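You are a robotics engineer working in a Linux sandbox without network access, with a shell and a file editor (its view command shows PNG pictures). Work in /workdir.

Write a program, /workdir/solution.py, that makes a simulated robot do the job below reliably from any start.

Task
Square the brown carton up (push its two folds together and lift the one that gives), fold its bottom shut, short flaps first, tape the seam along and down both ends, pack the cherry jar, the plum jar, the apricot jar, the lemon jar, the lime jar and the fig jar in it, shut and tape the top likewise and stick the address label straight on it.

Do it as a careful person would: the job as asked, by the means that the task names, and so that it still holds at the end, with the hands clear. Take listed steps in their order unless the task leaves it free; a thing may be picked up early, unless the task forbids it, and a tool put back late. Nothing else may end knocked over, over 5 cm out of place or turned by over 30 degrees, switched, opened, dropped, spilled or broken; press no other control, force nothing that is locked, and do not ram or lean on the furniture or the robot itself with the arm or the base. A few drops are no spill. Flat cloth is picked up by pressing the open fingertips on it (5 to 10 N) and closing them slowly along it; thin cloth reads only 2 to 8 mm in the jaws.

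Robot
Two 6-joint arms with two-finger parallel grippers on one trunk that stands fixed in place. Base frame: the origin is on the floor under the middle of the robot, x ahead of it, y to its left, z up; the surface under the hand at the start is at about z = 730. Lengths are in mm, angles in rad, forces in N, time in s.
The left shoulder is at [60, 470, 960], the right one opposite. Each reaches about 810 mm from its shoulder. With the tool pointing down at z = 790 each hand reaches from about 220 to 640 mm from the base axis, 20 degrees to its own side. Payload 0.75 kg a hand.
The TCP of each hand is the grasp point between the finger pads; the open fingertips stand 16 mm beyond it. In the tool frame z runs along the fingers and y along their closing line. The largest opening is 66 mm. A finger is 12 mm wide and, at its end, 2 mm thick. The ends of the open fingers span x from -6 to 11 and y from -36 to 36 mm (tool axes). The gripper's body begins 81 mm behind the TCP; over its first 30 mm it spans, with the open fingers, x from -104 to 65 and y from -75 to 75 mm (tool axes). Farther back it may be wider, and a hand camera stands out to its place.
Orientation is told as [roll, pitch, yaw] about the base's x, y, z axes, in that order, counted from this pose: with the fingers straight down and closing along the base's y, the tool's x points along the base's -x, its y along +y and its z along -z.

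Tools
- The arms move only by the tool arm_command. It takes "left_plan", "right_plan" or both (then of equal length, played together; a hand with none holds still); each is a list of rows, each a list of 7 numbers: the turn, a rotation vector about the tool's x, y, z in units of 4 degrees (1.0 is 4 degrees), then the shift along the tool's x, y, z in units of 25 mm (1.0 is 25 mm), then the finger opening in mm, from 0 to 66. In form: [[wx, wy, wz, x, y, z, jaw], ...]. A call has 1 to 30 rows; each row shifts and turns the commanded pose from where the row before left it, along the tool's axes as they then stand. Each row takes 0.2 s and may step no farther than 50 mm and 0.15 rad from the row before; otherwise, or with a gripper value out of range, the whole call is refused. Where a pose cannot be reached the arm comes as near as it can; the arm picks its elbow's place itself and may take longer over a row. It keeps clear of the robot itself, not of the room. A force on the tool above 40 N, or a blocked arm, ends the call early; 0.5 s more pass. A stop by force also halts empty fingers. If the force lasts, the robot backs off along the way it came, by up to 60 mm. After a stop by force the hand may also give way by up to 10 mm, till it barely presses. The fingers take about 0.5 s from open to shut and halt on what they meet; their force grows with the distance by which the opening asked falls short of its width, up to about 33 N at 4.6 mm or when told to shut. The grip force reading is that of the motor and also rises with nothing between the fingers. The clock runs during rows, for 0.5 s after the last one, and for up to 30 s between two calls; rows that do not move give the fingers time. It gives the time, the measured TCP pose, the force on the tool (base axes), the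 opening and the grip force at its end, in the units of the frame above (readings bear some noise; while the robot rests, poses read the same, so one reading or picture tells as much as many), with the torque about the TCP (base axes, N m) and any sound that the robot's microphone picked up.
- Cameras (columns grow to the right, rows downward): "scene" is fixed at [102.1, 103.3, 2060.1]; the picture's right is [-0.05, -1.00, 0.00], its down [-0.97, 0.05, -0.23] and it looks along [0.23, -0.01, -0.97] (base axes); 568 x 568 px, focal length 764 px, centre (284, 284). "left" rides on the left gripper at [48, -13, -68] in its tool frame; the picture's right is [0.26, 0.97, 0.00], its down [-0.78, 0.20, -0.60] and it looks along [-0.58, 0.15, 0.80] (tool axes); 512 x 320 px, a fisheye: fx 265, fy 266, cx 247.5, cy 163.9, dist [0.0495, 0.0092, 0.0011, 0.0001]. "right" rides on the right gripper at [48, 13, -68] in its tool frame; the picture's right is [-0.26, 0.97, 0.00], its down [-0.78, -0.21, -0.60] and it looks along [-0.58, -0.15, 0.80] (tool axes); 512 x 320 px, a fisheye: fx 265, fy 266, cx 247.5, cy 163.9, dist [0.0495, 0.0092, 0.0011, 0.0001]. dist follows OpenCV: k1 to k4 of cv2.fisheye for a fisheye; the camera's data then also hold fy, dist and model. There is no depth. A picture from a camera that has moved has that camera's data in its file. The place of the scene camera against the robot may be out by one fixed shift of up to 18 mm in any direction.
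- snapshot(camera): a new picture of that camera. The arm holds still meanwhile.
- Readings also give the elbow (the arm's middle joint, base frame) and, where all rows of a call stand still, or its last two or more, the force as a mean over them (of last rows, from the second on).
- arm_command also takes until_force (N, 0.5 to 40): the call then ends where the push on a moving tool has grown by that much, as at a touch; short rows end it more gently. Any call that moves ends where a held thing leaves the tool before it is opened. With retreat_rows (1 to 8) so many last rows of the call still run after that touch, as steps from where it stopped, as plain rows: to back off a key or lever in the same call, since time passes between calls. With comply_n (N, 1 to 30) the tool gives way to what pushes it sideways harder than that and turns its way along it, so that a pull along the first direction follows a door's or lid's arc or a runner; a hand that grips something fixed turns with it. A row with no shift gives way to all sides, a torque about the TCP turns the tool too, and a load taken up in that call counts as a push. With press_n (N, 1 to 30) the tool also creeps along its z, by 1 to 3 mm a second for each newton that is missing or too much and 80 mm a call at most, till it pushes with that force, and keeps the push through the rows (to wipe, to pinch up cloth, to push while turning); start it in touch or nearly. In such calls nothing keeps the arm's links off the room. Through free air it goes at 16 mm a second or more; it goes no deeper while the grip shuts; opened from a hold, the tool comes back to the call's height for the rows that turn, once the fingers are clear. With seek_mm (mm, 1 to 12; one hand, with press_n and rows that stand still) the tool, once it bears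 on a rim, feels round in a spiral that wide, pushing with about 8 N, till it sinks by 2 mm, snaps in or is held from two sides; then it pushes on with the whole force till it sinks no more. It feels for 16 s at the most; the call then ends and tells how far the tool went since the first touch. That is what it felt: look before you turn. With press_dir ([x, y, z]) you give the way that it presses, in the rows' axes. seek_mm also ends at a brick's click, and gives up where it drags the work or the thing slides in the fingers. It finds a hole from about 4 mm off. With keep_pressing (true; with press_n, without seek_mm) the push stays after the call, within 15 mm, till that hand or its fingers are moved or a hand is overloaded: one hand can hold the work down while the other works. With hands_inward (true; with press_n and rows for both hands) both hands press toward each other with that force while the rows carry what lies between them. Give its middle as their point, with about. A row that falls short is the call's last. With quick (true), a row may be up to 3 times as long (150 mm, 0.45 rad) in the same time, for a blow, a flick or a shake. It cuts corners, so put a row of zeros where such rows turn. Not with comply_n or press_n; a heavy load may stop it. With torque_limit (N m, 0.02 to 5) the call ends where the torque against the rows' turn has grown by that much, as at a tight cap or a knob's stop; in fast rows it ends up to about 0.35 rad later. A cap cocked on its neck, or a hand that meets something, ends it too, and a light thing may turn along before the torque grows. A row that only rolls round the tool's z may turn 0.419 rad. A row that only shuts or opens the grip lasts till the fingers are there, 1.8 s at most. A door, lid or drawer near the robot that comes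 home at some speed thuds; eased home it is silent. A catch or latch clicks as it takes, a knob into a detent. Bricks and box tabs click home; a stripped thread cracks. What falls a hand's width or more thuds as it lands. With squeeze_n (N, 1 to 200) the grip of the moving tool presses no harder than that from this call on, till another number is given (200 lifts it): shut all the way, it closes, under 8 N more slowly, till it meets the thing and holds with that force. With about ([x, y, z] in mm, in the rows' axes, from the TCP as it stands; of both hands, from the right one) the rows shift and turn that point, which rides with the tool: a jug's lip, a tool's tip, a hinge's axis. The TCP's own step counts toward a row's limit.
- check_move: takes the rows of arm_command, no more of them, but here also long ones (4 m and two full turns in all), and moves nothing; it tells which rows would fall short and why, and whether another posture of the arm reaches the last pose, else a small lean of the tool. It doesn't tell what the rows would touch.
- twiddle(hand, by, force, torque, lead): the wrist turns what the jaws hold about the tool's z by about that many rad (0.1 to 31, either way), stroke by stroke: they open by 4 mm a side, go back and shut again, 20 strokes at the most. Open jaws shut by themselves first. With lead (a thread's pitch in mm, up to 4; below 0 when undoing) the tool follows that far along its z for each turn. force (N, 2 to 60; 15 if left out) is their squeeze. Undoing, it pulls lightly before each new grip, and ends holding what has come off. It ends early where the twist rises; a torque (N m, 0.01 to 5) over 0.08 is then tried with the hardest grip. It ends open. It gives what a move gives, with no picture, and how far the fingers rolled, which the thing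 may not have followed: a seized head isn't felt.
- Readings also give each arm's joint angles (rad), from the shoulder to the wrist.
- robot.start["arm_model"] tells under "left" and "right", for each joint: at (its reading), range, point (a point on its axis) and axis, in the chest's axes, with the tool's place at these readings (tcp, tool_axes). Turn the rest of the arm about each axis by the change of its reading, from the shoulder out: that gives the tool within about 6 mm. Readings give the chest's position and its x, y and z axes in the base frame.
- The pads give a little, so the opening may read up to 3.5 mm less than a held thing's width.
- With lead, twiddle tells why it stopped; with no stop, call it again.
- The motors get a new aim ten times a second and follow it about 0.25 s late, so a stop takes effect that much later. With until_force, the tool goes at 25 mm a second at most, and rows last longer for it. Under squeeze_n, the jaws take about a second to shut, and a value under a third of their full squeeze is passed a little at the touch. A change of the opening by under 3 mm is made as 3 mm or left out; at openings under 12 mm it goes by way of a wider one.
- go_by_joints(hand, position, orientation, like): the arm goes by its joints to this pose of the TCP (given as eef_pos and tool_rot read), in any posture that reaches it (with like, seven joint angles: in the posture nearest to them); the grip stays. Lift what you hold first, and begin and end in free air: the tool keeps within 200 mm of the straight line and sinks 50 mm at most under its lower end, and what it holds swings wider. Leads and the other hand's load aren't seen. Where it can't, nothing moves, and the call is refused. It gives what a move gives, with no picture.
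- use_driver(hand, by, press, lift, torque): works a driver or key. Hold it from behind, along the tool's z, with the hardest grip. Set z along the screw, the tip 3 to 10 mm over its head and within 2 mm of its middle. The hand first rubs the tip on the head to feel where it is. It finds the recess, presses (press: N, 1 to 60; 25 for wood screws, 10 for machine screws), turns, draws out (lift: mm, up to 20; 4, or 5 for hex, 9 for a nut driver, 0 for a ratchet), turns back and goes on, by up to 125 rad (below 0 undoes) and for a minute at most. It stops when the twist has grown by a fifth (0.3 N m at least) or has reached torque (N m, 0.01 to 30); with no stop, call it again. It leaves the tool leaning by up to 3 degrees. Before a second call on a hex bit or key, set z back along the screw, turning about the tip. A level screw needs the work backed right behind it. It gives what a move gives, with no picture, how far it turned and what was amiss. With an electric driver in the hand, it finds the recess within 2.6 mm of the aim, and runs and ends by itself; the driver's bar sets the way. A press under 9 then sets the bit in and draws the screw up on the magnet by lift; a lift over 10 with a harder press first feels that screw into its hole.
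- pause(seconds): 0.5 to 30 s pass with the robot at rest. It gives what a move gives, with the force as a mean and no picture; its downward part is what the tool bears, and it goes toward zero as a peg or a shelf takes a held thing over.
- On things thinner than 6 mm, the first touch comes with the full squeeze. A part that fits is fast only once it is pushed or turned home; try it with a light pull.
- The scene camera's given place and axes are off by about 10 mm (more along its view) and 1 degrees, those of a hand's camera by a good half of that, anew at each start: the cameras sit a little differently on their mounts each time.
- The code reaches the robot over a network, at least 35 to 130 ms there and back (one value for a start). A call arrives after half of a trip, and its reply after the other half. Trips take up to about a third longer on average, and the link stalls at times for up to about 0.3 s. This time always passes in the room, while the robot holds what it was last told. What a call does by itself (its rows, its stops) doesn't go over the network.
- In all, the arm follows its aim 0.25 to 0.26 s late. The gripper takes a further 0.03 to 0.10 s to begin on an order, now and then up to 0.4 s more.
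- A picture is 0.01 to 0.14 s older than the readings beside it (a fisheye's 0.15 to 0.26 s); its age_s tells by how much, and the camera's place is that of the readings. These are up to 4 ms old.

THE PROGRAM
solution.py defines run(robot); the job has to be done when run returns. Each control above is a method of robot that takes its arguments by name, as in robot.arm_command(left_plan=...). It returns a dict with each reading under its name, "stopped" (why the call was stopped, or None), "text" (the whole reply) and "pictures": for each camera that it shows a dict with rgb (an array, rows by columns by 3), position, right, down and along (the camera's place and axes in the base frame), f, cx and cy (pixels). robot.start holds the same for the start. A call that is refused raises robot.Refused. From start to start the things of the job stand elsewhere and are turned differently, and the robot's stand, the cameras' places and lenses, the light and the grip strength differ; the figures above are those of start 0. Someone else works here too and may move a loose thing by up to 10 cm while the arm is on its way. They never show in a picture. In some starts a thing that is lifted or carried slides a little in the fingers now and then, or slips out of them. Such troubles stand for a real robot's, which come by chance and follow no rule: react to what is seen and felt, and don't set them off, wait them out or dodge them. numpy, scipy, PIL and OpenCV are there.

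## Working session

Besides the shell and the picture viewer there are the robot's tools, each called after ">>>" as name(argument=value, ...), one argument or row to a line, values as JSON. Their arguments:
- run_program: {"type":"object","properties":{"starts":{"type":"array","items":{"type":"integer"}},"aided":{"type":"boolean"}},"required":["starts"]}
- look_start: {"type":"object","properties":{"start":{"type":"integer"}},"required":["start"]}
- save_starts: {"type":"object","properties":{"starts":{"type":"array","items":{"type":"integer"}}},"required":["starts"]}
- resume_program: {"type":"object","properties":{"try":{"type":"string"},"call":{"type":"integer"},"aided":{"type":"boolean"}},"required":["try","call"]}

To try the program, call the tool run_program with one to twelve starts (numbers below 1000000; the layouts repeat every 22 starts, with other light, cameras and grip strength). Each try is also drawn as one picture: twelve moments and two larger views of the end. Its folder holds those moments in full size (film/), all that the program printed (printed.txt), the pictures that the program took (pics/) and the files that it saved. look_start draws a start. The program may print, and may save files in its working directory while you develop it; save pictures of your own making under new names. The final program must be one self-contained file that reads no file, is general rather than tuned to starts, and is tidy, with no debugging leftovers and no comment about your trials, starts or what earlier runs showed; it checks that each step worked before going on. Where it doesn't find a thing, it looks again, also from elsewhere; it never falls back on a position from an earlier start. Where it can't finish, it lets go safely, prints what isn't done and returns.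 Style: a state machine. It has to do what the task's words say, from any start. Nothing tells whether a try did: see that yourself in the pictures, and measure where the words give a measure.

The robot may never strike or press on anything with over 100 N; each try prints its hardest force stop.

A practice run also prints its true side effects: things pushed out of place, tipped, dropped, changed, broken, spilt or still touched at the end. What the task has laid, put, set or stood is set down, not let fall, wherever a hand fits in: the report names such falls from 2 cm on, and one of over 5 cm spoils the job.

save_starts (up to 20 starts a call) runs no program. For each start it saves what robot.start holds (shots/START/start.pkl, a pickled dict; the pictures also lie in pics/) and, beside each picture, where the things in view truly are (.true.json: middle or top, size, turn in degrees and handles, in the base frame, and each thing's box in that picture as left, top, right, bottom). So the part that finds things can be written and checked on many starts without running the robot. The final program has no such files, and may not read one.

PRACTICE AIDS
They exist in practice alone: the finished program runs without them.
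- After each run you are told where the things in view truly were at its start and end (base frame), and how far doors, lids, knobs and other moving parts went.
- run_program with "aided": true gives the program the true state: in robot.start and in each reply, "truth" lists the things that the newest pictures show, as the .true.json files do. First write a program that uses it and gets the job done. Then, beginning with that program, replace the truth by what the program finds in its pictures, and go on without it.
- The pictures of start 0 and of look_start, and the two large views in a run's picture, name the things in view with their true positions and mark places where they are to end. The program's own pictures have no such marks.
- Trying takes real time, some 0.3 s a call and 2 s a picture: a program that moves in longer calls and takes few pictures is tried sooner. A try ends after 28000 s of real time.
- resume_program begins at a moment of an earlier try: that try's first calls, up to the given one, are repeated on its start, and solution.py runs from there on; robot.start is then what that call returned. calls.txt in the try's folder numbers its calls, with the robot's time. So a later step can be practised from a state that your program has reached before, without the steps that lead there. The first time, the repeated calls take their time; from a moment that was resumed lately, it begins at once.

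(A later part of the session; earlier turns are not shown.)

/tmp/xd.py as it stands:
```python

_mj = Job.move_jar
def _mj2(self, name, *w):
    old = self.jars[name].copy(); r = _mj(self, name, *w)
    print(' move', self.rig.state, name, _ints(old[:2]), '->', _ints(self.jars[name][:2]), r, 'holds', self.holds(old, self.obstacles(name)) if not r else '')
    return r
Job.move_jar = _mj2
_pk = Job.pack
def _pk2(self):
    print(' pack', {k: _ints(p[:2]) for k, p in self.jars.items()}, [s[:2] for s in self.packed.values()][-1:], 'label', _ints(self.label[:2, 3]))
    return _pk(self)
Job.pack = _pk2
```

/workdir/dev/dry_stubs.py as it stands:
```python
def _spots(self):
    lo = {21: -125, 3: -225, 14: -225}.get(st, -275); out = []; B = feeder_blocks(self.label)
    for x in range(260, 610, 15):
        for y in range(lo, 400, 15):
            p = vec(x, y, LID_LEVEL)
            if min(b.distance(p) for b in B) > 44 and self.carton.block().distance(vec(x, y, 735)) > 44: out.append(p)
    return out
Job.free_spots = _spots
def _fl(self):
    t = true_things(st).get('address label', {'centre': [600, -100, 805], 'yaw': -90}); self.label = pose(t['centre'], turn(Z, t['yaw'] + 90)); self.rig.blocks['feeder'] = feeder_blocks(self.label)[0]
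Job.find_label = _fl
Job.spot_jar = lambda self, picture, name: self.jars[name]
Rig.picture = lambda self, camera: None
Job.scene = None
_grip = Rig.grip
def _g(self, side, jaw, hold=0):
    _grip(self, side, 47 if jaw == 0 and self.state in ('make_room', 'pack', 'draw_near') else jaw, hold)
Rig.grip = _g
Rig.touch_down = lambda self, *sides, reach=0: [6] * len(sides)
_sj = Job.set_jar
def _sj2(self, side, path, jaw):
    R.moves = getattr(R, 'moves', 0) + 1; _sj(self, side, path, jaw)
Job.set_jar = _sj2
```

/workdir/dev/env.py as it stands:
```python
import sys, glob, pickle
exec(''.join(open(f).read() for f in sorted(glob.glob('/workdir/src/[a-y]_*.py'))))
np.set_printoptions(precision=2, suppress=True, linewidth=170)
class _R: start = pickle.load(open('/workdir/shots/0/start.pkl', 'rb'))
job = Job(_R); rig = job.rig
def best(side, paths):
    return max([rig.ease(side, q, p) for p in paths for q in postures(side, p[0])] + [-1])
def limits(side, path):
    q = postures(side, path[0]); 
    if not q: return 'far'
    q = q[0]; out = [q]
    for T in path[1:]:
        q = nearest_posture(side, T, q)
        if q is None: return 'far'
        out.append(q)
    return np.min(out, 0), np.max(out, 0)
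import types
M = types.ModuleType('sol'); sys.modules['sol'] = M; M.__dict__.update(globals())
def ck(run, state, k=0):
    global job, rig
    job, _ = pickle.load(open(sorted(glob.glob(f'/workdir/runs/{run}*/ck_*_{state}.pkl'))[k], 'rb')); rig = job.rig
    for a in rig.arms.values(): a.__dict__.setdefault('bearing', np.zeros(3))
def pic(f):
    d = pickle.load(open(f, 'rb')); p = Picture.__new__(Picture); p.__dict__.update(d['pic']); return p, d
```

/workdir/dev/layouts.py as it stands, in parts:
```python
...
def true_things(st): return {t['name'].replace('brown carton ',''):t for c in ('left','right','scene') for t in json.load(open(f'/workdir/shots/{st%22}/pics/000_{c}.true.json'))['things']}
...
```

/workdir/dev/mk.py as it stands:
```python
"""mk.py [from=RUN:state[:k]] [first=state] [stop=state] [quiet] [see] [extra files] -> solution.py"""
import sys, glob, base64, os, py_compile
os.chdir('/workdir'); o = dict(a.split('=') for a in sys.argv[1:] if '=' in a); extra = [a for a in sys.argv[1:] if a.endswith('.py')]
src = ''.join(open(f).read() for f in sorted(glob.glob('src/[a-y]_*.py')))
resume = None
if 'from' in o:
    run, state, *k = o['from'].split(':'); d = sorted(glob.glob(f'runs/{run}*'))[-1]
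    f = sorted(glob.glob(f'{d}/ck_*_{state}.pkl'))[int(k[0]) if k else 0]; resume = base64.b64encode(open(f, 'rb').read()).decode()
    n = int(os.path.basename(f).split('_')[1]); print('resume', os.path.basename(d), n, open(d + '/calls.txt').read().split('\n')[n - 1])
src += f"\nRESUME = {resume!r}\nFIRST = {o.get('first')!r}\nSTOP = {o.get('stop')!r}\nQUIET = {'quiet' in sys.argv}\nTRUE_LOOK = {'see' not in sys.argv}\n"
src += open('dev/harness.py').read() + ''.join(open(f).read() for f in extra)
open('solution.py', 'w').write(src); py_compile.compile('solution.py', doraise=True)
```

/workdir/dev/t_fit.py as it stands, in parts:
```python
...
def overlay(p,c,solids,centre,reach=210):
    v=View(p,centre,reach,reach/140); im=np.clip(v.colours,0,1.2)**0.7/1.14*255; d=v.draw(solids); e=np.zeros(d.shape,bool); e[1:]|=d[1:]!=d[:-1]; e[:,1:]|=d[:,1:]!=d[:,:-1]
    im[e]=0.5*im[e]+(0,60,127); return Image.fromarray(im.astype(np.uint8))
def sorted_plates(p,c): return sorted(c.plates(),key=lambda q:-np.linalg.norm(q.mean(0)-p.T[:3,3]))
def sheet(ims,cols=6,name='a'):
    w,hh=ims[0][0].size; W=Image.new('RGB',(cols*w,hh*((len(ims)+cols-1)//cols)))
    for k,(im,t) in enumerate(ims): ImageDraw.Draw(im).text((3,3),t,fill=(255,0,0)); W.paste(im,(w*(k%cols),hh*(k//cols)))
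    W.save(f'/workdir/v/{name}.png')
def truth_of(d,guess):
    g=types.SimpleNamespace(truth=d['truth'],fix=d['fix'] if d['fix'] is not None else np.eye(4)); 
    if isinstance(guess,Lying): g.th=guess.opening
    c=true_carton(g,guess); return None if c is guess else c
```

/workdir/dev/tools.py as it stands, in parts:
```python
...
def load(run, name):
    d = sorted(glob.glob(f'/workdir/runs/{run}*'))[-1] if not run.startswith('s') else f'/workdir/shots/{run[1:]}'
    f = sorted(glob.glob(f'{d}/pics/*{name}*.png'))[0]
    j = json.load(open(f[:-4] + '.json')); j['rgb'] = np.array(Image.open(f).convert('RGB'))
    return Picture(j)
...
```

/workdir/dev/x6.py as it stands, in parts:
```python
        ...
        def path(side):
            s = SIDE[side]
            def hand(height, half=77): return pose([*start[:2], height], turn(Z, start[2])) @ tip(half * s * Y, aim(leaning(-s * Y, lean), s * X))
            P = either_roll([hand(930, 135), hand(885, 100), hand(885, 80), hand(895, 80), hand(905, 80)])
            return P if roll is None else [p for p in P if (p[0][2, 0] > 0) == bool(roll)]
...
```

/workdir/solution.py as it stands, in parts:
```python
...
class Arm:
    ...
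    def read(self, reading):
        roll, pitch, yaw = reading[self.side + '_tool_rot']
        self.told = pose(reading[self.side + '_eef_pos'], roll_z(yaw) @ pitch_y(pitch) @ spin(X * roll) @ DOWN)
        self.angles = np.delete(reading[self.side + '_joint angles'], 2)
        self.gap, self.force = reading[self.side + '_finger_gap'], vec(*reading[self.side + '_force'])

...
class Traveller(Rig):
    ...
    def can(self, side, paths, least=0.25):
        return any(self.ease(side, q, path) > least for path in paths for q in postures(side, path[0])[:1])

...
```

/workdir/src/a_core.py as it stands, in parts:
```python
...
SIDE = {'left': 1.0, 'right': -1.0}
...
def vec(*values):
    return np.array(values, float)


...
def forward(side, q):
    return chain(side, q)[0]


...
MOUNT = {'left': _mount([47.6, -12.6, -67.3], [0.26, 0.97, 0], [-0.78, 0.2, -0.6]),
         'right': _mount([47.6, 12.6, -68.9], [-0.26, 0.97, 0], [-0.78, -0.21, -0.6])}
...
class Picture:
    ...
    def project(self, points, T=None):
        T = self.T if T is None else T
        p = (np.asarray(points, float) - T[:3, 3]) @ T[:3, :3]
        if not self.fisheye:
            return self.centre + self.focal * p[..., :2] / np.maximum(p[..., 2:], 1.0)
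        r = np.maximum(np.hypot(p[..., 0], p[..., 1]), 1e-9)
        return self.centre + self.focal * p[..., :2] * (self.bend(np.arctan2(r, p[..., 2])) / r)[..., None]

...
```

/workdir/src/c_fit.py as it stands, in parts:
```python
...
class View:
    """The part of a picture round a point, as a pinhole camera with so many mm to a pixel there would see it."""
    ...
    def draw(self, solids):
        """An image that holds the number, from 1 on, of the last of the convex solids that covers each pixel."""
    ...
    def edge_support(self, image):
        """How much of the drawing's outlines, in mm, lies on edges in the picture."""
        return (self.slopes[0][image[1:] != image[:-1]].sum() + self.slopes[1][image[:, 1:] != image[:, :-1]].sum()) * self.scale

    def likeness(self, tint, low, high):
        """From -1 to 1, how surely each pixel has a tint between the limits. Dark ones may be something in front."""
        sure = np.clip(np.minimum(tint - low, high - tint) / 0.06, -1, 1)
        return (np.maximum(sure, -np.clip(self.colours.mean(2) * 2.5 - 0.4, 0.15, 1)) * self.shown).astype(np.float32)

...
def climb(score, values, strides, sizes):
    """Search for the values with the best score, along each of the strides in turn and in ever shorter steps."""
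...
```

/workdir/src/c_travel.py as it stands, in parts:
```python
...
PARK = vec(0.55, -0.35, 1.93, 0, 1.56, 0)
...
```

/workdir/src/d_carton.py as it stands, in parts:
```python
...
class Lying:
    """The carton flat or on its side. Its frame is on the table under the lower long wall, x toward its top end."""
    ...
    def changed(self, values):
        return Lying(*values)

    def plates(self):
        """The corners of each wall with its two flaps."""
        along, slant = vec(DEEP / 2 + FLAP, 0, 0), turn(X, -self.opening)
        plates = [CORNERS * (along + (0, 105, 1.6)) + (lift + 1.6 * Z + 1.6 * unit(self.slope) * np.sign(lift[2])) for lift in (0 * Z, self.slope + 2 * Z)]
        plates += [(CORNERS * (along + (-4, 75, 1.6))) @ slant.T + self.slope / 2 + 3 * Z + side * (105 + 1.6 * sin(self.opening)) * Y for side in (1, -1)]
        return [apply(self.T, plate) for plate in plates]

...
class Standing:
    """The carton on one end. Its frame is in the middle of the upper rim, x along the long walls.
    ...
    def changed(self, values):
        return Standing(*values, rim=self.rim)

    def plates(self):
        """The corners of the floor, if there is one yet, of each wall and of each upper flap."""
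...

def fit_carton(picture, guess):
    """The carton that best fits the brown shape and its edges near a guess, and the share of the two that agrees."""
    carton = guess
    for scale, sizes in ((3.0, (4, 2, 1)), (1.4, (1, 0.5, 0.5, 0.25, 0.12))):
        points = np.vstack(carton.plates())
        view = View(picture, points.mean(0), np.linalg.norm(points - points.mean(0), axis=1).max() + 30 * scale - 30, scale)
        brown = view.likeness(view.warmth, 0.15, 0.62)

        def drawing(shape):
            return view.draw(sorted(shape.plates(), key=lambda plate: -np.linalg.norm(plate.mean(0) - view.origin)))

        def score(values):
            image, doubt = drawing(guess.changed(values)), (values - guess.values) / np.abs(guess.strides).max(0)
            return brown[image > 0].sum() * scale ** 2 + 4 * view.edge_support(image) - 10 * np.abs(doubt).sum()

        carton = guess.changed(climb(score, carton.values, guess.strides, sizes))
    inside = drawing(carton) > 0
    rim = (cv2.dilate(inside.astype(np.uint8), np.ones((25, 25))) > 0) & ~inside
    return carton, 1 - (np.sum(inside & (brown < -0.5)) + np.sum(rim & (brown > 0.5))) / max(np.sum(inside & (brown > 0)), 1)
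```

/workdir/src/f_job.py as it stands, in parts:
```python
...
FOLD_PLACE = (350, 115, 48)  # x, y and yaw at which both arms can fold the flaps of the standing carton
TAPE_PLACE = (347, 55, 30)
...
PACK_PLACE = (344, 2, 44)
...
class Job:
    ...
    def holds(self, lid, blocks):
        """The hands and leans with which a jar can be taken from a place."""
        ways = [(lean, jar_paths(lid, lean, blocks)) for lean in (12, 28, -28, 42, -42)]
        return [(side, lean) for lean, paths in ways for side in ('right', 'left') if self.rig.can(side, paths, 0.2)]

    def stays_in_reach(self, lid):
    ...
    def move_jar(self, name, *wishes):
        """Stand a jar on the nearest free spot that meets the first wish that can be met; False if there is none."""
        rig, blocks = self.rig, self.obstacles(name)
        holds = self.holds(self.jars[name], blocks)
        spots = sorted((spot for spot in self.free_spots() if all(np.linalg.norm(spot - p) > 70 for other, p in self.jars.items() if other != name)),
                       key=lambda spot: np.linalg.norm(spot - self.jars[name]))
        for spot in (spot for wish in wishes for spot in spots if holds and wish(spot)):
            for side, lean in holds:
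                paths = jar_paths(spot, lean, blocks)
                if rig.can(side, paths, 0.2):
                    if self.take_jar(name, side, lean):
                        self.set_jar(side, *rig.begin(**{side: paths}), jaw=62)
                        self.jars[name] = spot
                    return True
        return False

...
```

```bash
cd /workdir; python3 - <<'EOF'
s=open('src/f_job.py').read()
s=s.replace("""        return [(side, lean) for lean, paths in ways for side in ('right', 'left') if self.rig.can(side, paths, 0.2)]
""","""        for least in (0.2, 0.07):
            holds = [(side, lean) for lean, paths in ways for side in ('right', 'left') if self.rig.can(side, paths, least)]
            if holds:
                return holds
        return []
""")
s=s.replace("""if all(np.linalg.norm(spot - p) > 70 for other, p in self.jars.items() if other != name)),""","""if all(np.linalg.norm(spot - p) > (25 if other == name else 70) for other, p in self.jars.items())),""")
open('src/f_job.py','w').write(s)
EOF
cat > dev/dryall.sh <<'EOF'
cd /workdir; cp solution.py /tmp/dry_solution.py
(for s in 0 1 2 3 4 5 6 7 8 9 10; do timeout 150 python3 dev/dry.py $s 2>&1 | tail -3; done > /tmp/d1.txt) &
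(for s in 11 12 13 14 15 16 17 18 19 20 21; do timeout 150 python3 dev/dry.py $s 2>&1 | tail -3; done > /tmp/d2.txt) &
wait; cat /tmp/d1.txt /tmp/d2.txt
EOF
python3 dev/mk.py; sh dev/dryall.sh
```

```text
start 0: lay_label t=1017 jar moves 10 slides 2 cpu 13 {}
start 1: lay_label t=1042 jar moves 11 slides 2 cpu 13 {}
start 2: lay_label t=989 jar moves 8 slides 2 cpu 12 {}
start 3: lay_label t=1039 jar moves 10 slides 3 cpu 14 {}
start 4: lay_label t=1014 jar moves 9 slides 2 cpu 12 {}
start 5: lay_label t=1052 jar moves 10 slides 3 cpu 12 {}
start 6: lay_label t=1089 jar moves 13 slides 2 cpu 13 {}
start 7: lay_label t=999 jar moves 8 slides 2 cpu 11 {}
start 8: lay_label t=1031 jar moves 10 slides 2 cpu 12 {}
LOOP make_room
start 9: make_room t=349 jar moves 16 slides 0 cpu 8 {}
start 10: lay_label t=1035 jar moves 10 slides 2 cpu 12 {}
start 11: lay_label t=1019 jar moves 10 slides 2 cpu 13 {}
start 12: lay_label t=1016 jar moves 9 slides 2 cpu 14 {}
start 13: lay_label t=1033 jar moves 10 slides 2 cpu 13 {}
start 14: lay_label t=1055 jar moves 11 slides 3 cpu 13 {}
start 15: lay_label t=1062 jar moves 11 slides 2 cpu 12 {}
start 16: lay_label t=1041 jar moves 11 slides 2 cpu 12 {}
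start 17: lay_label t=1037 jar moves 10 slides 2 cpu 12 {}
start 18: lay_label t=1029 jar moves 10 slides 2 cpu 12 {}
start 19: lay_label t=1023 jar moves 10 slides 2 cpu 12 {}
start 20: lay_label t=1050 jar moves 11 slides 2 cpu 12 {}
TROUBLE fetch_label the right hand has no way to work at [574.  38. 880.] [1814, 866, 807]
start 21: fetch_label t=1107 jar moves 14 slides 5 cpu 15 {}
```

```bash
cd /workdir; python3 dev/mk.py /tmp/xd.py stop=slide; timeout 150 python3 dev/dry.py 9 | head -8; python3 - <<'EOF'
import sys; sys.path.insert(0,'/workdir/dev')
from layouts import *
for st in range(22):
    t=true_things(st).get('address label'); print(st, t and (t['centre'], t['yaw']+90), end='; ')
EOF
```

```text
 move make_room fig [326, -169] -> [305, -185] True holds 
 move make_room apricot [467, -52] -> [515, -65] True holds 
 move make_room apricot [515, -65] -> [455, -125] True holds 
 move make_room apricot [455, -125] -> [515, -80] True holds 
 move make_room apricot [515, -80] -> [455, -125] True holds 
 move make_room apricot [455, -125] -> [515, -80] True holds 
 move make_room apricot [515, -80] -> [455, -125] True holds 
 move make_room apricot [455, -125] -> [515, -80] True holds 
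0 ([624.0, -114.0, 805.0], 14.0); 1 ([583.0, -122.0, 805.0], 0.0); 2 ([610.0, -110.0, 805.0], 0.0); 3 ([626.0, -113.0, 805.0], 19.0); 4 ([647.0, -99.0, 805.0], -6.0); 5 ([622.0, -117.0, 805.0], -20.0); 6 ([610.0, -110.0, 805.0], 0.0); 7 ([629.0, -173.0, 805.0], 9.0); 8 ([602.0, -122.0, 805.0], 2.0); 9 ([549.0, -195.0, 805.0], 12.0); 10 ([610.0, -110.0, 805.0], 0.0); 11 ([625.0, -188.0, 805.0], 3.0); 12 ([610.0, -110.0, 805.0], 0.0); 13 ([634.0, -125.0, 805.0], -17.0); 14 ([640.0, -84.0, 805.0], 9.0); 15 ([623.0, -150.0, 805.0], -15.0); 16 ([580.0, -158.0, 805.0], 3.0); 17 ([571.0, -32.0, 805.0], 0.0); 18 ([610.0, -110.0, 805.0], 0.0); 19 ([610.0, -110.0, 805.0], 0.0); 20 ([610.0, -110.0, 805.0], 0.0); 21 ([639.0, 68.0, 805.0], -19.0); 
```

```bash
cd /workdir; sed -i 's/for lean in (12, 28, -28, 42, -42)\]/for lean in (12, -14, 28, -28, 42, -42)]/' src/f_job.py; cat > /tmp/s3.py <<'EOF'
exec(open('/workdir/dev/env.py').read())
import json
d=_R.start['pictures']
for side in SIDE:
    for q in (PARK, vec(0.75,-0.45,1.85,0,1.45,0), vec(0.85,-0.55,1.85,0,1.45,0), vec(0.9,-0.6,1.8,0,1.5,0)):
        T=forward(side,q); p=Picture(side,d[side]); p.T=T@MOUNT[side]
        print(side,q,T[:3,3],T[:3,2],'cam',p.T[:3,3])
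        for C in (Standing(*FOLD_PLACE,0,0,0,0,0,rim=917),Standing(*PACK_PLACE,0,-44,-44,-44,-44,rim=845),Lying(392,210,-12,2),Lying(384,156,-12,88)):
            px=p.project(np.vstack(C.plates())); print('    ',px.min(0).round(),px.max(0).round())
for st in range(22):
    j=json.load(open(f'/workdir/shots/{st}/pics/000_scene.json')); print(st,np.round(j['position']).astype(int).tolist(),round(j['f']),end='; ')
EOF
timeout 200 python3 /tmp/s3.py; cat /tmp/t1.py; cat dev/t_fit.py; ls runs/091_start9 | tr '\n' ' '
```

```text
left [ 0.55 -0.35  1.93  0.    1.56  0.  ] [ 276.37  337.34 1059.62] [ 0. -0. -1.] cam [ 229.11  351.54 1126.85]
     [-46.  50.] [208. 295.]
     [-50.  71.] [148. 258.]
     [40. 30.] [261. 187.]
     [22. 36.] [234. 243.]
left [ 0.75 -0.45  1.85  0.    1.45  0.  ] [ 262.44  281.41 1115.66] [ 0.21 -0.2  -0.96] cam [ 206.33  316.46 1166.44]
     [60. -8.] [276. 204.]
     [30. 20.] [235. 183.]
     [104. -50.] [330. 120.]
     [106. -41.] [308. 167.]
left [ 0.85 -0.55  1.85  0.    1.45  0.  ] [ 231.43  274.86 1142.51] [ 0.25 -0.29 -0.92] cam [ 175.97  318.89 1186.55]
     [113. -17.] [311. 177.]
     [73. 13.] [270. 161.]
     [136. -66.] [356. 102.]
     [146. -54.] [338. 146.]
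left [ 0.9 -0.6  1.8  0.   1.5  0. ] [ 212.43  277.92 1169.37] [ 0.27 -0.33 -0.9 ] cam [ 157.93  326.32 1209.87]
     [141. -22.] [323. 158.]
     [98.  7.] [285. 145.]
     [154. -73.] [366.  90.]
     [168. -61.] [350. 131.]
right [ 0.55 -0.35  1.93  0.    1.56  0.  ] [ 276.37 -337.34 1059.62] [ 0.  0. -1.] cam [ 229.11 -351.54 1128.45]
     [404.  87.] [584. 291.]
     [360.  61.] [536. 255.]
     [351.  62.] [511. 219.]
     [380.  92.] [549. 262.]
right [ 0.75 -0.45  1.85  0.    1.45  0.  ] [ 262.44 -281.41 1115.66] [ 0.21  0.2  -0.96] cam [ 206.   -316.77 1167.97]
     [334.  41.] [485. 225.]
     [280.  10.] [456. 184.]
     [277.  11.] [438. 159.]
     [304.  44.] [462. 199.]
right [ 0.85 -0.55  1.85  0.    1.45  0.  ] [ 231.43 -274.86 1142.51] [ 0.25  0.29 -0.92] cam [ 175.57 -319.35 1188.02]
     [301.  33.] [434. 203.]
     [244.   2.] [413. 163.]
     [245.   4.] [401. 141.]
     [271.  36.] [420. 180.]
right [ 0.9 -0.6  1.8  0.   1.5  0. ] [ 212.43 -277.92 1169.37] [ 0.27  0.33 -0.9 ] cam [ 157.5  -326.86 1211.32]
     [285.  27.] [406. 187.]
     [227.  -4.] [388. 148.]
     [230.  -2.] [381. 129.]
     [255.  29.] [397. 165.]
0 [102, 103, 2060] 764; 1 [192, 430, 1752] 563; 2 [288, 359, 1715] 553; 3 [99, 43, 1675] 543; 4 [259, 367, 1701] 512; 5 [68, -120, 1726] 510; 6 [78, 150, 1693] 588; 7 [226, -238, 1672] 513; 8 [32, 166, 1715] 527; 9 [70, 55, 1694] 580; 10 [-52, 9, 2046] 780; 11 [303, 198, 1739] 473; 12 [123, 256, 1715] 525; 13 [43, 201, 1705] 572; 14 [-500, -1780, 2164] 780; 15 [101, 84, 1698] 694; 16 [259, 221, 1705] 495; 17 [255, -33, 1776] 485; 18 [-99, 31, 2067] 780; 19 [63, 204, 1704] 628; 20 [204, -244, 1706] 554; 21 [263, 388, 1739] 492; exec(open('/workdir/dev/t_fit.py').read())
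S=lambda pl,*f,rim=917: Standing(*pl,0,*f,rim=rim)
L=[('042s0:026',Lying(400,240,3,2)),('052s0:065',Lying(384,156,-12,88)),('053s0:077',S(FOLD_PLACE,0,0,0,0)),('054s0:088',S(FOLD_PLACE,20,0,0,0)),('054s0:099',S(FOLD_PLACE,20,0,20,0)),('054s0:108',S(FOLD_PLACE,82,0,82,0)),('055s0:131',S(TAPE_PLACE,85,0,85,31)),('057s0:142',S(TAPE_PLACE,85,31,85,31)),('057s0:152',S(TAPE_PLACE,85,51,85,51)),('059s0:187',S(TAPE_PLACE,90,90,90,90)),('070s0:300',S(TAPE_PLACE,90,90,90,90)),('079s0:334',S(FLIP_PLACE,0,0,0,0,rim=845)),('079s0:394',S(PACK_PLACE,0,-44,0,-44,rim=845)),('079s0:407',OPEN_CARTON),('079s0:579',OPEN_CARTON),('086s0:590',S(PACK_PLACE,78,-44,78,-44,rim=845)),('089s0:601',S(SHUT_PLACE,78,-2,78,-44,rim=845)),('089s0:669',S(SHUT_PLACE,90,90,90,90,rim=845))]
ims=[]
for n,g in L:
    p,d=pic(f'/workdir/runs/{n[:3]}_start0/p_{n[6:]}_scene.pkl'); t0=time.process_time(); c,ok=fit_carton(p,g); t=truth_of(d,g)
    print(n,d['state'],f'{ok:.3f} {time.process_time()-t0:.1f}s',np.round(c.values).astype(int),None if t is None else np.round(c.values-t.values,1))
    ims.append((overlay(p,c,sorted_plates(p,c),np.vstack(c.plates()).mean(0)),n))
sheet(ims)
exec(open('/workdir/dev/env.py').read())
import time
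from PIL import Image, ImageDraw
h=open('/workdir/dev/harness.py').read(); exec(h[h.index('def true_tube'):h.index('def _show')])
def overlay(p,c,solids,centre,reach=210):
    v=View(p,centre,reach,reach/140); im=np.clip(v.colours,0,1.2)**0.7/1.14*255; d=v.draw(solids); e=np.zeros(d.shape,bool); e[1:]|=d[1:]!=d[:-1]; e[:,1:]|=d[:,1:]!=d[:,:-1]
    im[e]=0.5*im[e]+(0,60,127); return Image.fromarray(im.astype(np.uint8))
def sorted_plates(p,c): return sorted(c.plates(),key=lambda q:-np.linalg.norm(q.mean(0)-p.T[:3,3]))
def sheet(ims,cols=6,name='a'):
    w,hh=ims[0][0].size; W=Image.new('RGB',(cols*w,hh*((len(ims)+cols-1)//cols)))
    for k,(im,t) in enumerate(ims): ImageDraw.Draw(im).text((3,3),t,fill=(255,0,0)); W.paste(im,(w*(k%cols),hh*(k//cols)))
    W.save(f'/workdir/v/{name}.png')
def truth_of(d,guess):
    g=types.SimpleNamespace(truth=d['truth'],fix=d['fix'] if d['fix'] is not None else np.eye(4)); 
    if isinstance(guess,Lying): g.th=guess.opening
    c=true_carton(g,guess); return None if c is guess else c
calls.txt ck_026_make_room.pkl ck_044_make_room.pkl ck_063_make_room.pkl ck_081_make_room.pkl ck_097_make_room.pkl ck_116_make_room.pkl ck_116_slide.pkl ck_116_square.pkl ck_152_stand.pkl ck_175_crease.pkl ck_196_fold_short.pkl ck_219_fold_long.pkl ck_249_fold_last.pkl ck_260_press_long.pkl ck_284_fetch_gun.pkl ck_307_aim_gun.pkl film film.png p_003_scene.pkl p_006_left.pkl p_007_right.pkl p_010_left.pkl p_011_right.pkl p_014_left.pkl p_015_right.pkl p_018_left.pkl p_019_right.pkl p_022_left.pkl p_023_right.pkl p_026_scene.pkl p_032_right.pkl p_044_scene.pkl p_051_right.pkl p_063_scene.pkl p_070_right.pkl p_081_scene.pkl p_085_right.pkl p_097_scene.pkl p_104_right.pkl p_116_scene.pkl p_144_left.pkl p_150_right.pkl p_152_scene.pkl p_166_left.pkl p_173_right.pkl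 p_175_scene.pkl p_185_scene.pkl p_196_scene.pkl p_212_left.pkl p_217_right.pkl p_219_scene.pkl p_241_left.pkl p_247_right.pkl p_249_scene.pkl p_260_scene.pkl p_275_left.pkl p_282_right.pkl p_284_scene.pkl p_289_scene.pkl p_291_left.pkl p_298_left.pkl p_307_left.pkl p_308_scene.pkl pics printed.txt solution.py 
```

```bash
cd /workdir; cat dev/show.py; ls runs | tail -22 | tr '\n' ' '; ls runs/087*/p_* runs/088*/p_* runs/089*/p_* runs/070*/p_* | tr '\n' ' '; python3 dev/show.py 091_start9 '291_left,298_left,307_left,289_scene' 2
```

```text
"""show.py run glob cols [crop l t r b] [scale]"""
import sys,glob,pickle
from PIL import Image,ImageDraw
d=sorted(glob.glob(f'/workdir/runs/{sys.argv[1]}*'))[-1]; fs=sorted(sum((glob.glob(f'{d}/p_{g}.pkl') for g in sys.argv[2].split(',')),[])); cols=int(sys.argv[3]); a=[float(x) for x in sys.argv[4:]]
ims=[]
for f in fs:
    im=Image.fromarray(pickle.load(open(f,'rb'))['pic']['rgb']).point(lambda v:255*(v/255)**0.7)
    if len(a)>=4: im=im.crop(a[:4])
    k=a[-1] if len(a) in(1,5) else 1; im=im.resize((int(im.width*k),int(im.height*k)),Image.BICUBIC); ImageDraw.Draw(im).text((3,3),f.split('/')[-1][2:-4],fill=(255,0,0)); ims.append(im)
w,h=max(i.width for i in ims),max(i.height for i in ims); W=Image.new('RGB',(cols*w,h*((len(ims)+cols-1)//cols)))
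for k,im in enumerate(ims): W.paste(im,(w*(k%cols),h*(k//cols)))
W.save('/workdir/v/a.png')
080_start0 081_start0 082_start0 083_start0 084_start0 085_start0 086_start0 087_start0 088_start0 089_start0 090_start14 090_start3 090_start7 091_start12 091_start14 091_start3 091_start7 091_start9 092_start7 093_start7 094_start7 095_start7 runs/070_start0/p_188_scene.pkl runs/070_start0/p_190_left.pkl runs/070_start0/p_233_scene.pkl runs/070_start0/p_240_left.pkl runs/070_start0/p_248_scene.pkl runs/070_start0/p_250_left.pkl runs/070_start0/p_293_scene.pkl runs/070_start0/p_300_scene.pkl runs/087_start0/p_634_scene.pkl runs/087_start0/p_637_scene.pkl runs/087_start0/p_639_left.pkl runs/087_start0/p_645_left.pkl runs/087_start0/p_654_left.pkl runs/087_start0/p_655_scene.pkl runs/088_start0/p_601_scene.pkl runs/088_start0/p_638_scene.pkl runs/088_start0/p_641_scene.pkl runs/088_start0/p_643_left.pkl runs/088_start0/p_649_left.pkl runs/088_start0/p_657_left.pkl runs/088_start0/p_662_left.pkl runs/088_start0/p_670_scene.pkl runs/088_start0/p_674_left.pkl runs/088_start0/p_686_left.pkl runs/088_start0/p_704_left.pkl runs/088_start0/p_710_scene.pkl runs/089_start0/p_601_scene.pkl runs/089_start0/p_636_scene.pkl runs/089_start0/p_641_scene.pkl runs/089_start0/p_643_left.pkl runs/089_start0/p_650_left.pkl runs/089_start0/p_659_left.pkl runs/089_start0/p_664_left.pkl runs/089_start0/p_669_scene.pkl runs/089_start0/p_673_left.pkl runs/089_start0/p_685_left.pkl runs/089_start0/p_702_left.pkl runs/089_start0/p_713_scene.pkl runs/089_start0/p_721_scene.pkl runs/089_start0/p_727_left.pkl runs/089_start0/p_733_right.pkl runs/089_start0/p_744_right.pkl runs/089_start0/p_748_right.pkl runs/089_start0/p_750_scene.pkl runs/089_start0/p_753_right.pkl runs/089_start0/p_754_scene.pkl runs/089_start0/p_758_scene.pkl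 runs/089_start0/p_760_scene.pkl runs/089_start0/p_769_left.pkl runs/089_start0/p_773_left.pkl runs/089_start0/p_778_left.pkl runs/089_start0/p_780_scene.pkl 
```

View /workdir/v/a.png

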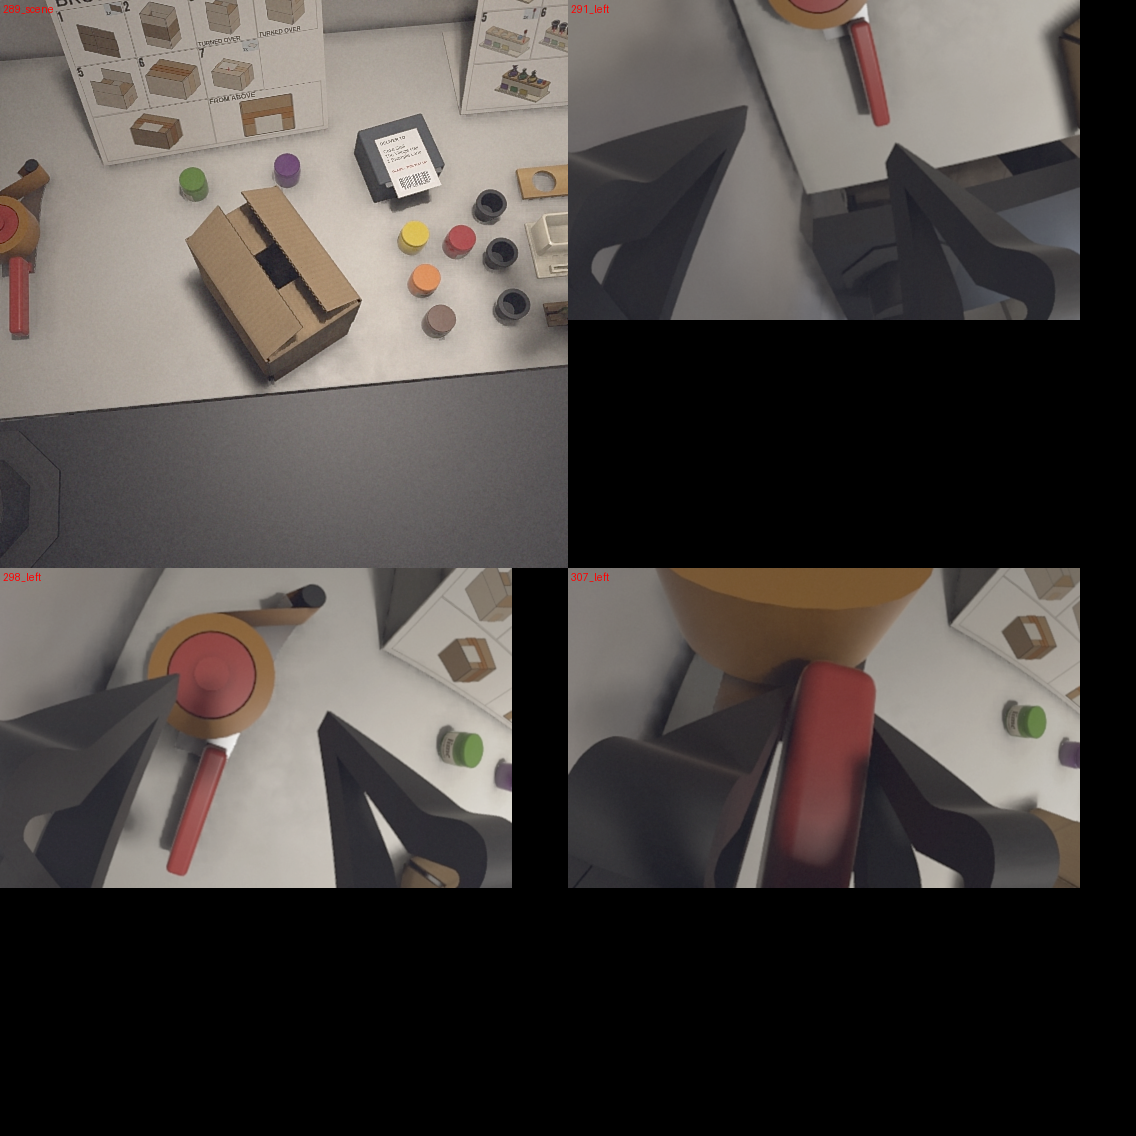

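```bash
cd /workdir; cat > /tmp/s3.py <<'EOF'
exec(open('/workdir/dev/env.py').read())
d=_R.start['pictures']
for side,qs in (('left',[vec(0.55,-0.35,1.93,0,1.56,r) for r in (-0.8,0.8)]+[vec(0.5,-0.4,1.9,0,1.6,r) for r in (-0.75,0.75)]),('right',[vec(0.55,-0.35,1.93,0,1.56,r) for r in (-1,1)]+[vec(0.8,-0.3,1.9,0,1.45,r) for r in (-0.7,0.7)])):
    for q in qs:
        T=forward(side,q); p=Picture(side,d[side]); p.T=T@MOUNT[side]
        print(side,q,T[:3,3],T[:3,2],'cam',p.T[:3,3],end=' ')
        for C in (Standing(*FOLD_PLACE,0,0,0,0,0,rim=917),Standing(*PACK_PLACE,0,-44,-44,-44,-44,rim=845),Lying(392,210,-12,2),Lying(384,156,-12,88)):
            px=p.project(np.vstack(C.plates())); print(px.min(0).round().astype(int),px.max(0).round().astype(int),end=' | ')
        print()
EOF
timeout 200 python3 /tmp/s3.py; python3 dev/show.py 091_start9 '144_left,150_right,166_left,173_right,212_left,217_right,275_left,282_right' 3 0.8
```

```text
left [ 0.55 -0.35  1.93  0.    1.56 -0.8 ] [ 276.37  337.34 1059.62] [ 0. -0. -1.] cam [ 253.56  381.08 1126.86] [100 101] [320 323] | [ 92 154] [294 303] | [138  26] [365 236] | [134  55] [371 276] | 
left [ 0.55 -0.35  1.93  0.    1.56  0.8 ] [ 276.37  337.34 1059.62] [ 0. -0. -1.] cam [ 233.28  313.41 1126.89] [-143 -132] [165 189] | [-123 -165] [100 132] | [  -5 -105] [245 148] | [-33 -97] [214 188] | 
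left [ 0.5  -0.4   1.9   0.    1.6  -0.75] [ 275.89  352.06 1081.08] [ 0.04 -0.02 -1.  ] cam [ 246.5   394.58 1146.51] [85 96] [287 301] | [ 73 144] [265 284] | [121  24] [341 223] | [117  51] [340 262] | 
left [ 0.5  -0.4   1.9   0.    1.6   0.75] [ 275.89  352.06 1081.08] [ 0.04 -0.02 -1.  ] cam [ 230.45  329.41 1147.23] [-120 -131] [168 162] | [-105 -164] [106 113] | [   5 -110] [244 132] | [ -21 -101] [214 167] | 
right [ 0.55 -0.35  1.93  0.    1.56 -1.  ] [ 276.37 -337.34 1059.62] [ 0.  0. -1.] cam [ 262.69 -384.73 1128.47] [217 194] [350 359] | [172 149] [365 310] | [194 184] [325 279] | [192 214] [332 320] | 
right [ 0.55 -0.35  1.93  0.    1.56  1.  ] [ 276.37 -337.34 1059.62] [ 0.  0. -1.] cam [ 238.9  -305.35 1128.5 ] [ 439 -243] [712  13] | [ 379 -236] [618  66] | [ 399 -162] [575  28] | [ 450 -190] [634  36] | 
right [ 0.8  -0.3   1.9   0.    1.45 -0.7 ] [ 259.84 -264.24 1056.41] [ 0.06  0.07 -1.  ] cam [ 239.64 -315.22 1120.95] [210 152] [353 334] | [158  99] [368 280] | [185 140] [326 249] | [181 176] [334 291] | 
right [ 0.8  -0.3   1.9   0.    1.45  0.7 ] [ 259.84 -264.24 1056.41] [ 0.06  0.07 -1.  ] cam [ 206.91 -260.89 1122.43] [389 -24] [611 200] | [326 -63] [545 192] | [359 -34] [529 127] | [399 -16] [583 173] | 
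```

View /workdir/v/a.png

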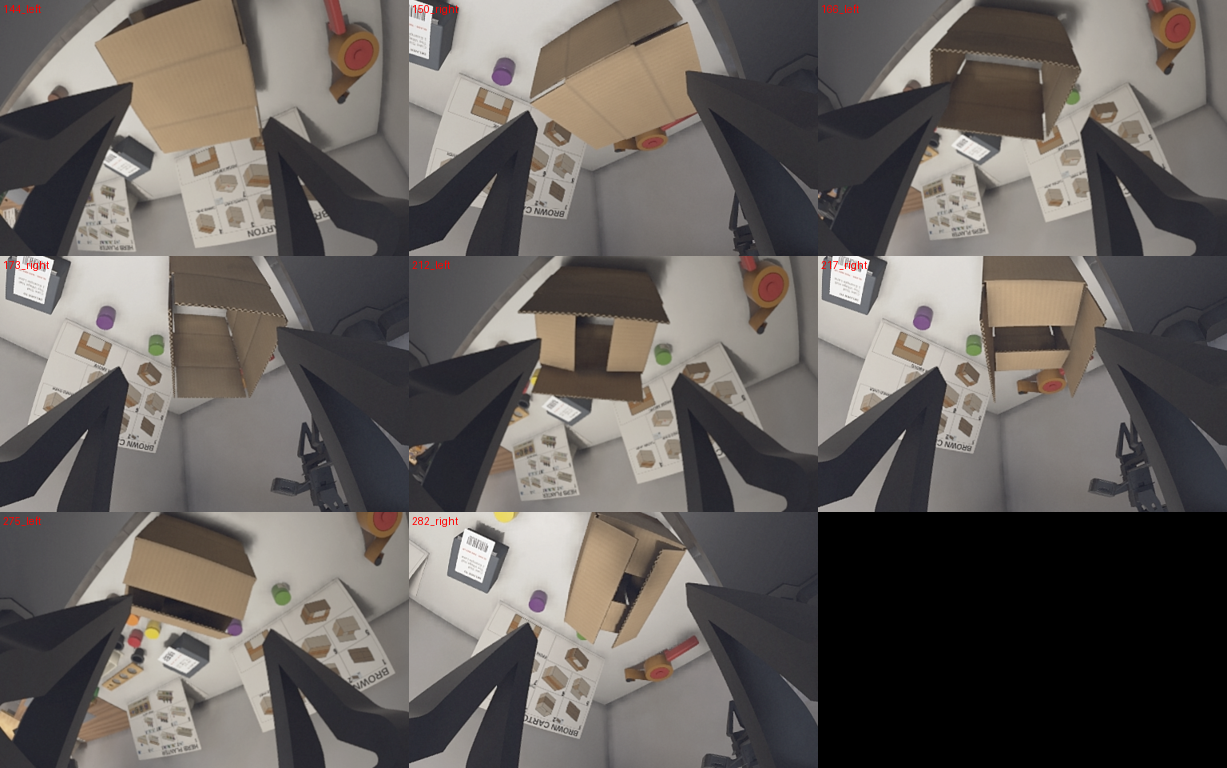

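```bash
cd /workdir; python3 - <<'EOF'
s=open('src/d_carton.py').read()
i=s.index('def fit_carton')
s=s[:i]+'''def draw_carton(view, carton):
    return view.draw(sorted(carton.plates(), key=lambda plate: -np.linalg.norm(plate.mean(0) - view.origin)))


def fit_carton(pictures, guess, strides):
    """The carton near a guess that best fits the brown shape and its edges, and the share of the two that agrees."""
    carton = guess
    for scale, sizes in ((4.0, (4, 2, 1)), (1.6, (1, 0.5, 0.5, 0.25, 0.12))):
        points = np.vstack(carton.plates())
        reach = np.linalg.norm(points - points.mean(0), axis=1).max() + 20 * scale - 15
        views = [View(picture, points.mean(0), reach, scale) for picture in pictures]
        browns = [view.likeness(view.warmth, 0.15, 0.62) for view in views]

        def score(values):
            shape, doubt = guess.changed(values), (values - guess.values) / np.abs(guess.strides).max(0)
            images = [draw_carton(view, shape) for view in views]
            return sum(view.area_support(image > 0, brown) + 4 * view.edge_support(image)
                       for view, brown, image in zip(views, browns, images)) - 25 * np.abs(doubt).sum()

        carton = guess.changed(climb(score, carton.values, strides, sizes))
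    wrong = right = 0
    for view, brown in zip(views, browns):
        inside = draw_carton(view, carton) > 0
        rim = (cv2.dilate(inside.astype(np.uint8), np.ones((21, 21))) > 0) & ~inside
        wrong, right = wrong + np.sum(inside & (brown < -0.5)) + np.sum(rim & (brown > 0.5)), right + np.sum(inside & (brown > 0))
    return carton, 1 - wrong / max(right, 1)
'''
open('src/d_carton.py','w').write(s)
s=open('src/c_fit.py').read()
s=s.replace('''    def likeness(self''','''    def area_support(self, region, likeness):
        """The sum of the likeness over a region, in square mm."""
        return cv2.mean(likeness, region.view(np.uint8))[0] * np.count_nonzero(region) * self.scale ** 2

    def likeness(self''')
open('src/c_fit.py','w').write(s)
EOF
cat > /tmp/t2.py <<'EOF'
exec(open('/workdir/dev/t_fit.py').read())
S=lambda pl,*f,rim=917: Standing(*pl,0,*f,rim=rim)
L=[((144,150,152),Lying(384,156,-12,88)),((166,173,175),S(FOLD_PLACE,0,0,0,0)),((212,217,219),S(FOLD_PLACE,82,0,82,0)),((241,247,249),S(TAPE_PLACE,85,0,85,31)),((275,282,284),S(TAPE_PLACE,85,51,85,51))]
ims=[]
for ns,g in L:
    P=[pic(glob.glob(f'/workdir/runs/091_start9/p_{n}_*.pkl')[0]) for n in ns]; d=P[-1][1]; P=[p for p,_ in P]
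    for sub in (P,P[:2],P[:1],P[1:2],P[2:]):
        t0=time.process_time(); c,ok=fit_carton(sub,g,g.strides); t=truth_of(d,g)
        print(ns,len(sub),sub[0].camera,d['state'],f'{ok:.3f} {time.process_time()-t0:.1f}s',np.round(c.values).astype(int),None if t is None else np.round(c.values-t.values,1))
        if len(sub)==3:
            for p in P: ims.append((overlay(p,c,sorted_plates(p,c),np.vstack(c.plates()).mean(0)),str(ns)))
sheet(ims,6)
EOF
timeout 300 python3 /tmp/t2.py
```

```text
(144, 150, 152) 3 left square 0.955 0.2s [389 172 -11  88] [ 1.6  0.6  0.  -0.2]
(144, 150, 152) 2 left square 0.949 0.1s [388 171 -11  88] [ 0.1 -0.4  0.8  0.2]
(144, 150, 152) 1 left square 0.969 0.1s [388 171 -12  88] [ 0.1 -0.4 -0.5  0.2]
(144, 150, 152) 1 right square 0.938 0.1s [390 172 -12  88] [ 2.6  1.1 -0.3  0.2]
(144, 150, 152) 1 scene square 0.978 0.1s [389 174 -12  86] [ 1.1  2.6 -0.1 -1.3]
(166, 173, 175) 3 left stand 0.857 0.5s [354 120  46  -2  46  -4  -8   2] [ 7.7  5.  -0.9  4.  45.6 -4.4 -7.5  2.5]
(166, 173, 175) 2 left stand 0.884 0.3s [348 113  46  -8  36  -5  -1   2] [ 1.7 -2.  -0.9 -1.7 36.3 -5.1 -0.6  2.5]
(166, 173, 175) 1 left stand 0.939 0.2s [350 101  48  -7  31 -12  32  21] [  3.7 -14.    0.6  -0.5  31.2 -12.   32.5  20.7]
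(166, 173, 175) 1 right stand 0.933 0.1s [344 123  48 -30  15   0 -20  -2] [ -2.3   8.    1.1 -24.   15.   -0.1 -20.   -2.5]
(166, 173, 175) 1 scene stand 0.886 0.2s [350 116  46  -5  24  -4  -2  16] [ 3.7  1.  -0.9  1.5 24.4 -3.8 -1.8 16.2]
(212, 217, 219) 3 left fold_short 0.903 0.4s [350 120  50  -3  80  -2  83   1] [ 1.3  0.8  0.2 -0.2  0.  -1.   3.   2. ]
(212, 217, 219) 2 left fold_short 0.895 0.3s [350 118  50  -4  78  -3  80   1] [ 0.8 -1.1 -0.3 -1.4 -2.4 -1.6  0.6  2.6]
(212, 217, 219) 1 left fold_short 0.913 0.2s [354 113  48  -3  80 -10  79   6] [ 5.3 -6.2 -1.8 -0.4  0.  -8.5 -0.8  7.6]
(212, 217, 219) 1 right fold_short 0.921 0.1s [351 119  49  -3  80   0  82   0] [ 2.3  0.3 -0.8 -0.1 -0.6  1.5  2.4  1.3]
(212, 217, 219) 1 scene fold_short 0.955 0.1s [350 120  49  -2  80  -5  77   0] [ 1.3  0.8 -0.8  1.1 -0.6 -3.5 -2.6  1.3]
(241, 247, 249) 3 left fold_long 0.916 0.4s [340  52  27  -1 134  -1  88  31] [ 0.5  1.1 -0.5 -1.  48.8 -0.6  3.5  0. ]
(241, 247, 249) 2 left fold_long 0.917 0.3s [339  51  27  -2  84  -3  87  31] [-0.5  0.1 -0.3 -1.8 -0.5 -3.   2.3  0. ]
(241, 247, 249) 1 left fold_long 0.908 0.2s [339  51  27   2  85  -1  84  33] [-1.  -0.4 -0.3  2.   0.1 -1.1 -0.2  1.9]
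(241, 247, 249) 1 right fold_long 0.936 0.2s [343  55  28   0  84  -3  89  28] [ 3.5  4.1  0.5 -0.5 -0.5 -3.   4.2 -2.5]
(241, 247, 249) 1 scene fold_long 0.947 0.2s [339  53  26   1  83  -3  84  30] [-0.5  2.1 -0.8  1.  -1.8 -3.  -0.8 -0.6]
(275, 282, 284) 3 left press_long 0.937 0.5s [347  51  28   2  86 113  96 102] [ 3.5  2.4 -0.3  1.5 -0.8 62.4  8.5 51.3]
(275, 282, 284) 2 left press_long 0.937 0.3s [343  49  28  -2  85  55 101  47] [ 0.5  0.9 -0.3 -1.5 -2.1  5.1 13.5 -3.1]
(275, 282, 284) 1 left press_long 0.943 0.2s [343  48  28   0  98  66 100  48] [ 0.  -0.1 -0.3 -0.5 11.1 15.6 12.9 -2.5]
(275, 282, 284) 1 right press_long 0.955 0.2s [343  49  28  -4  85  49  88  46] [ 0.   0.9 -0.3 -4.  -2.1 -1.9  1.1 -4.4]
(275, 282, 284) 1 scene press_long 0.962 0.2s [348  53  28   6  96  50 103 155] [  5.1   4.4  -0.3   5.8   9.2   0.   15.5 104.4]
```

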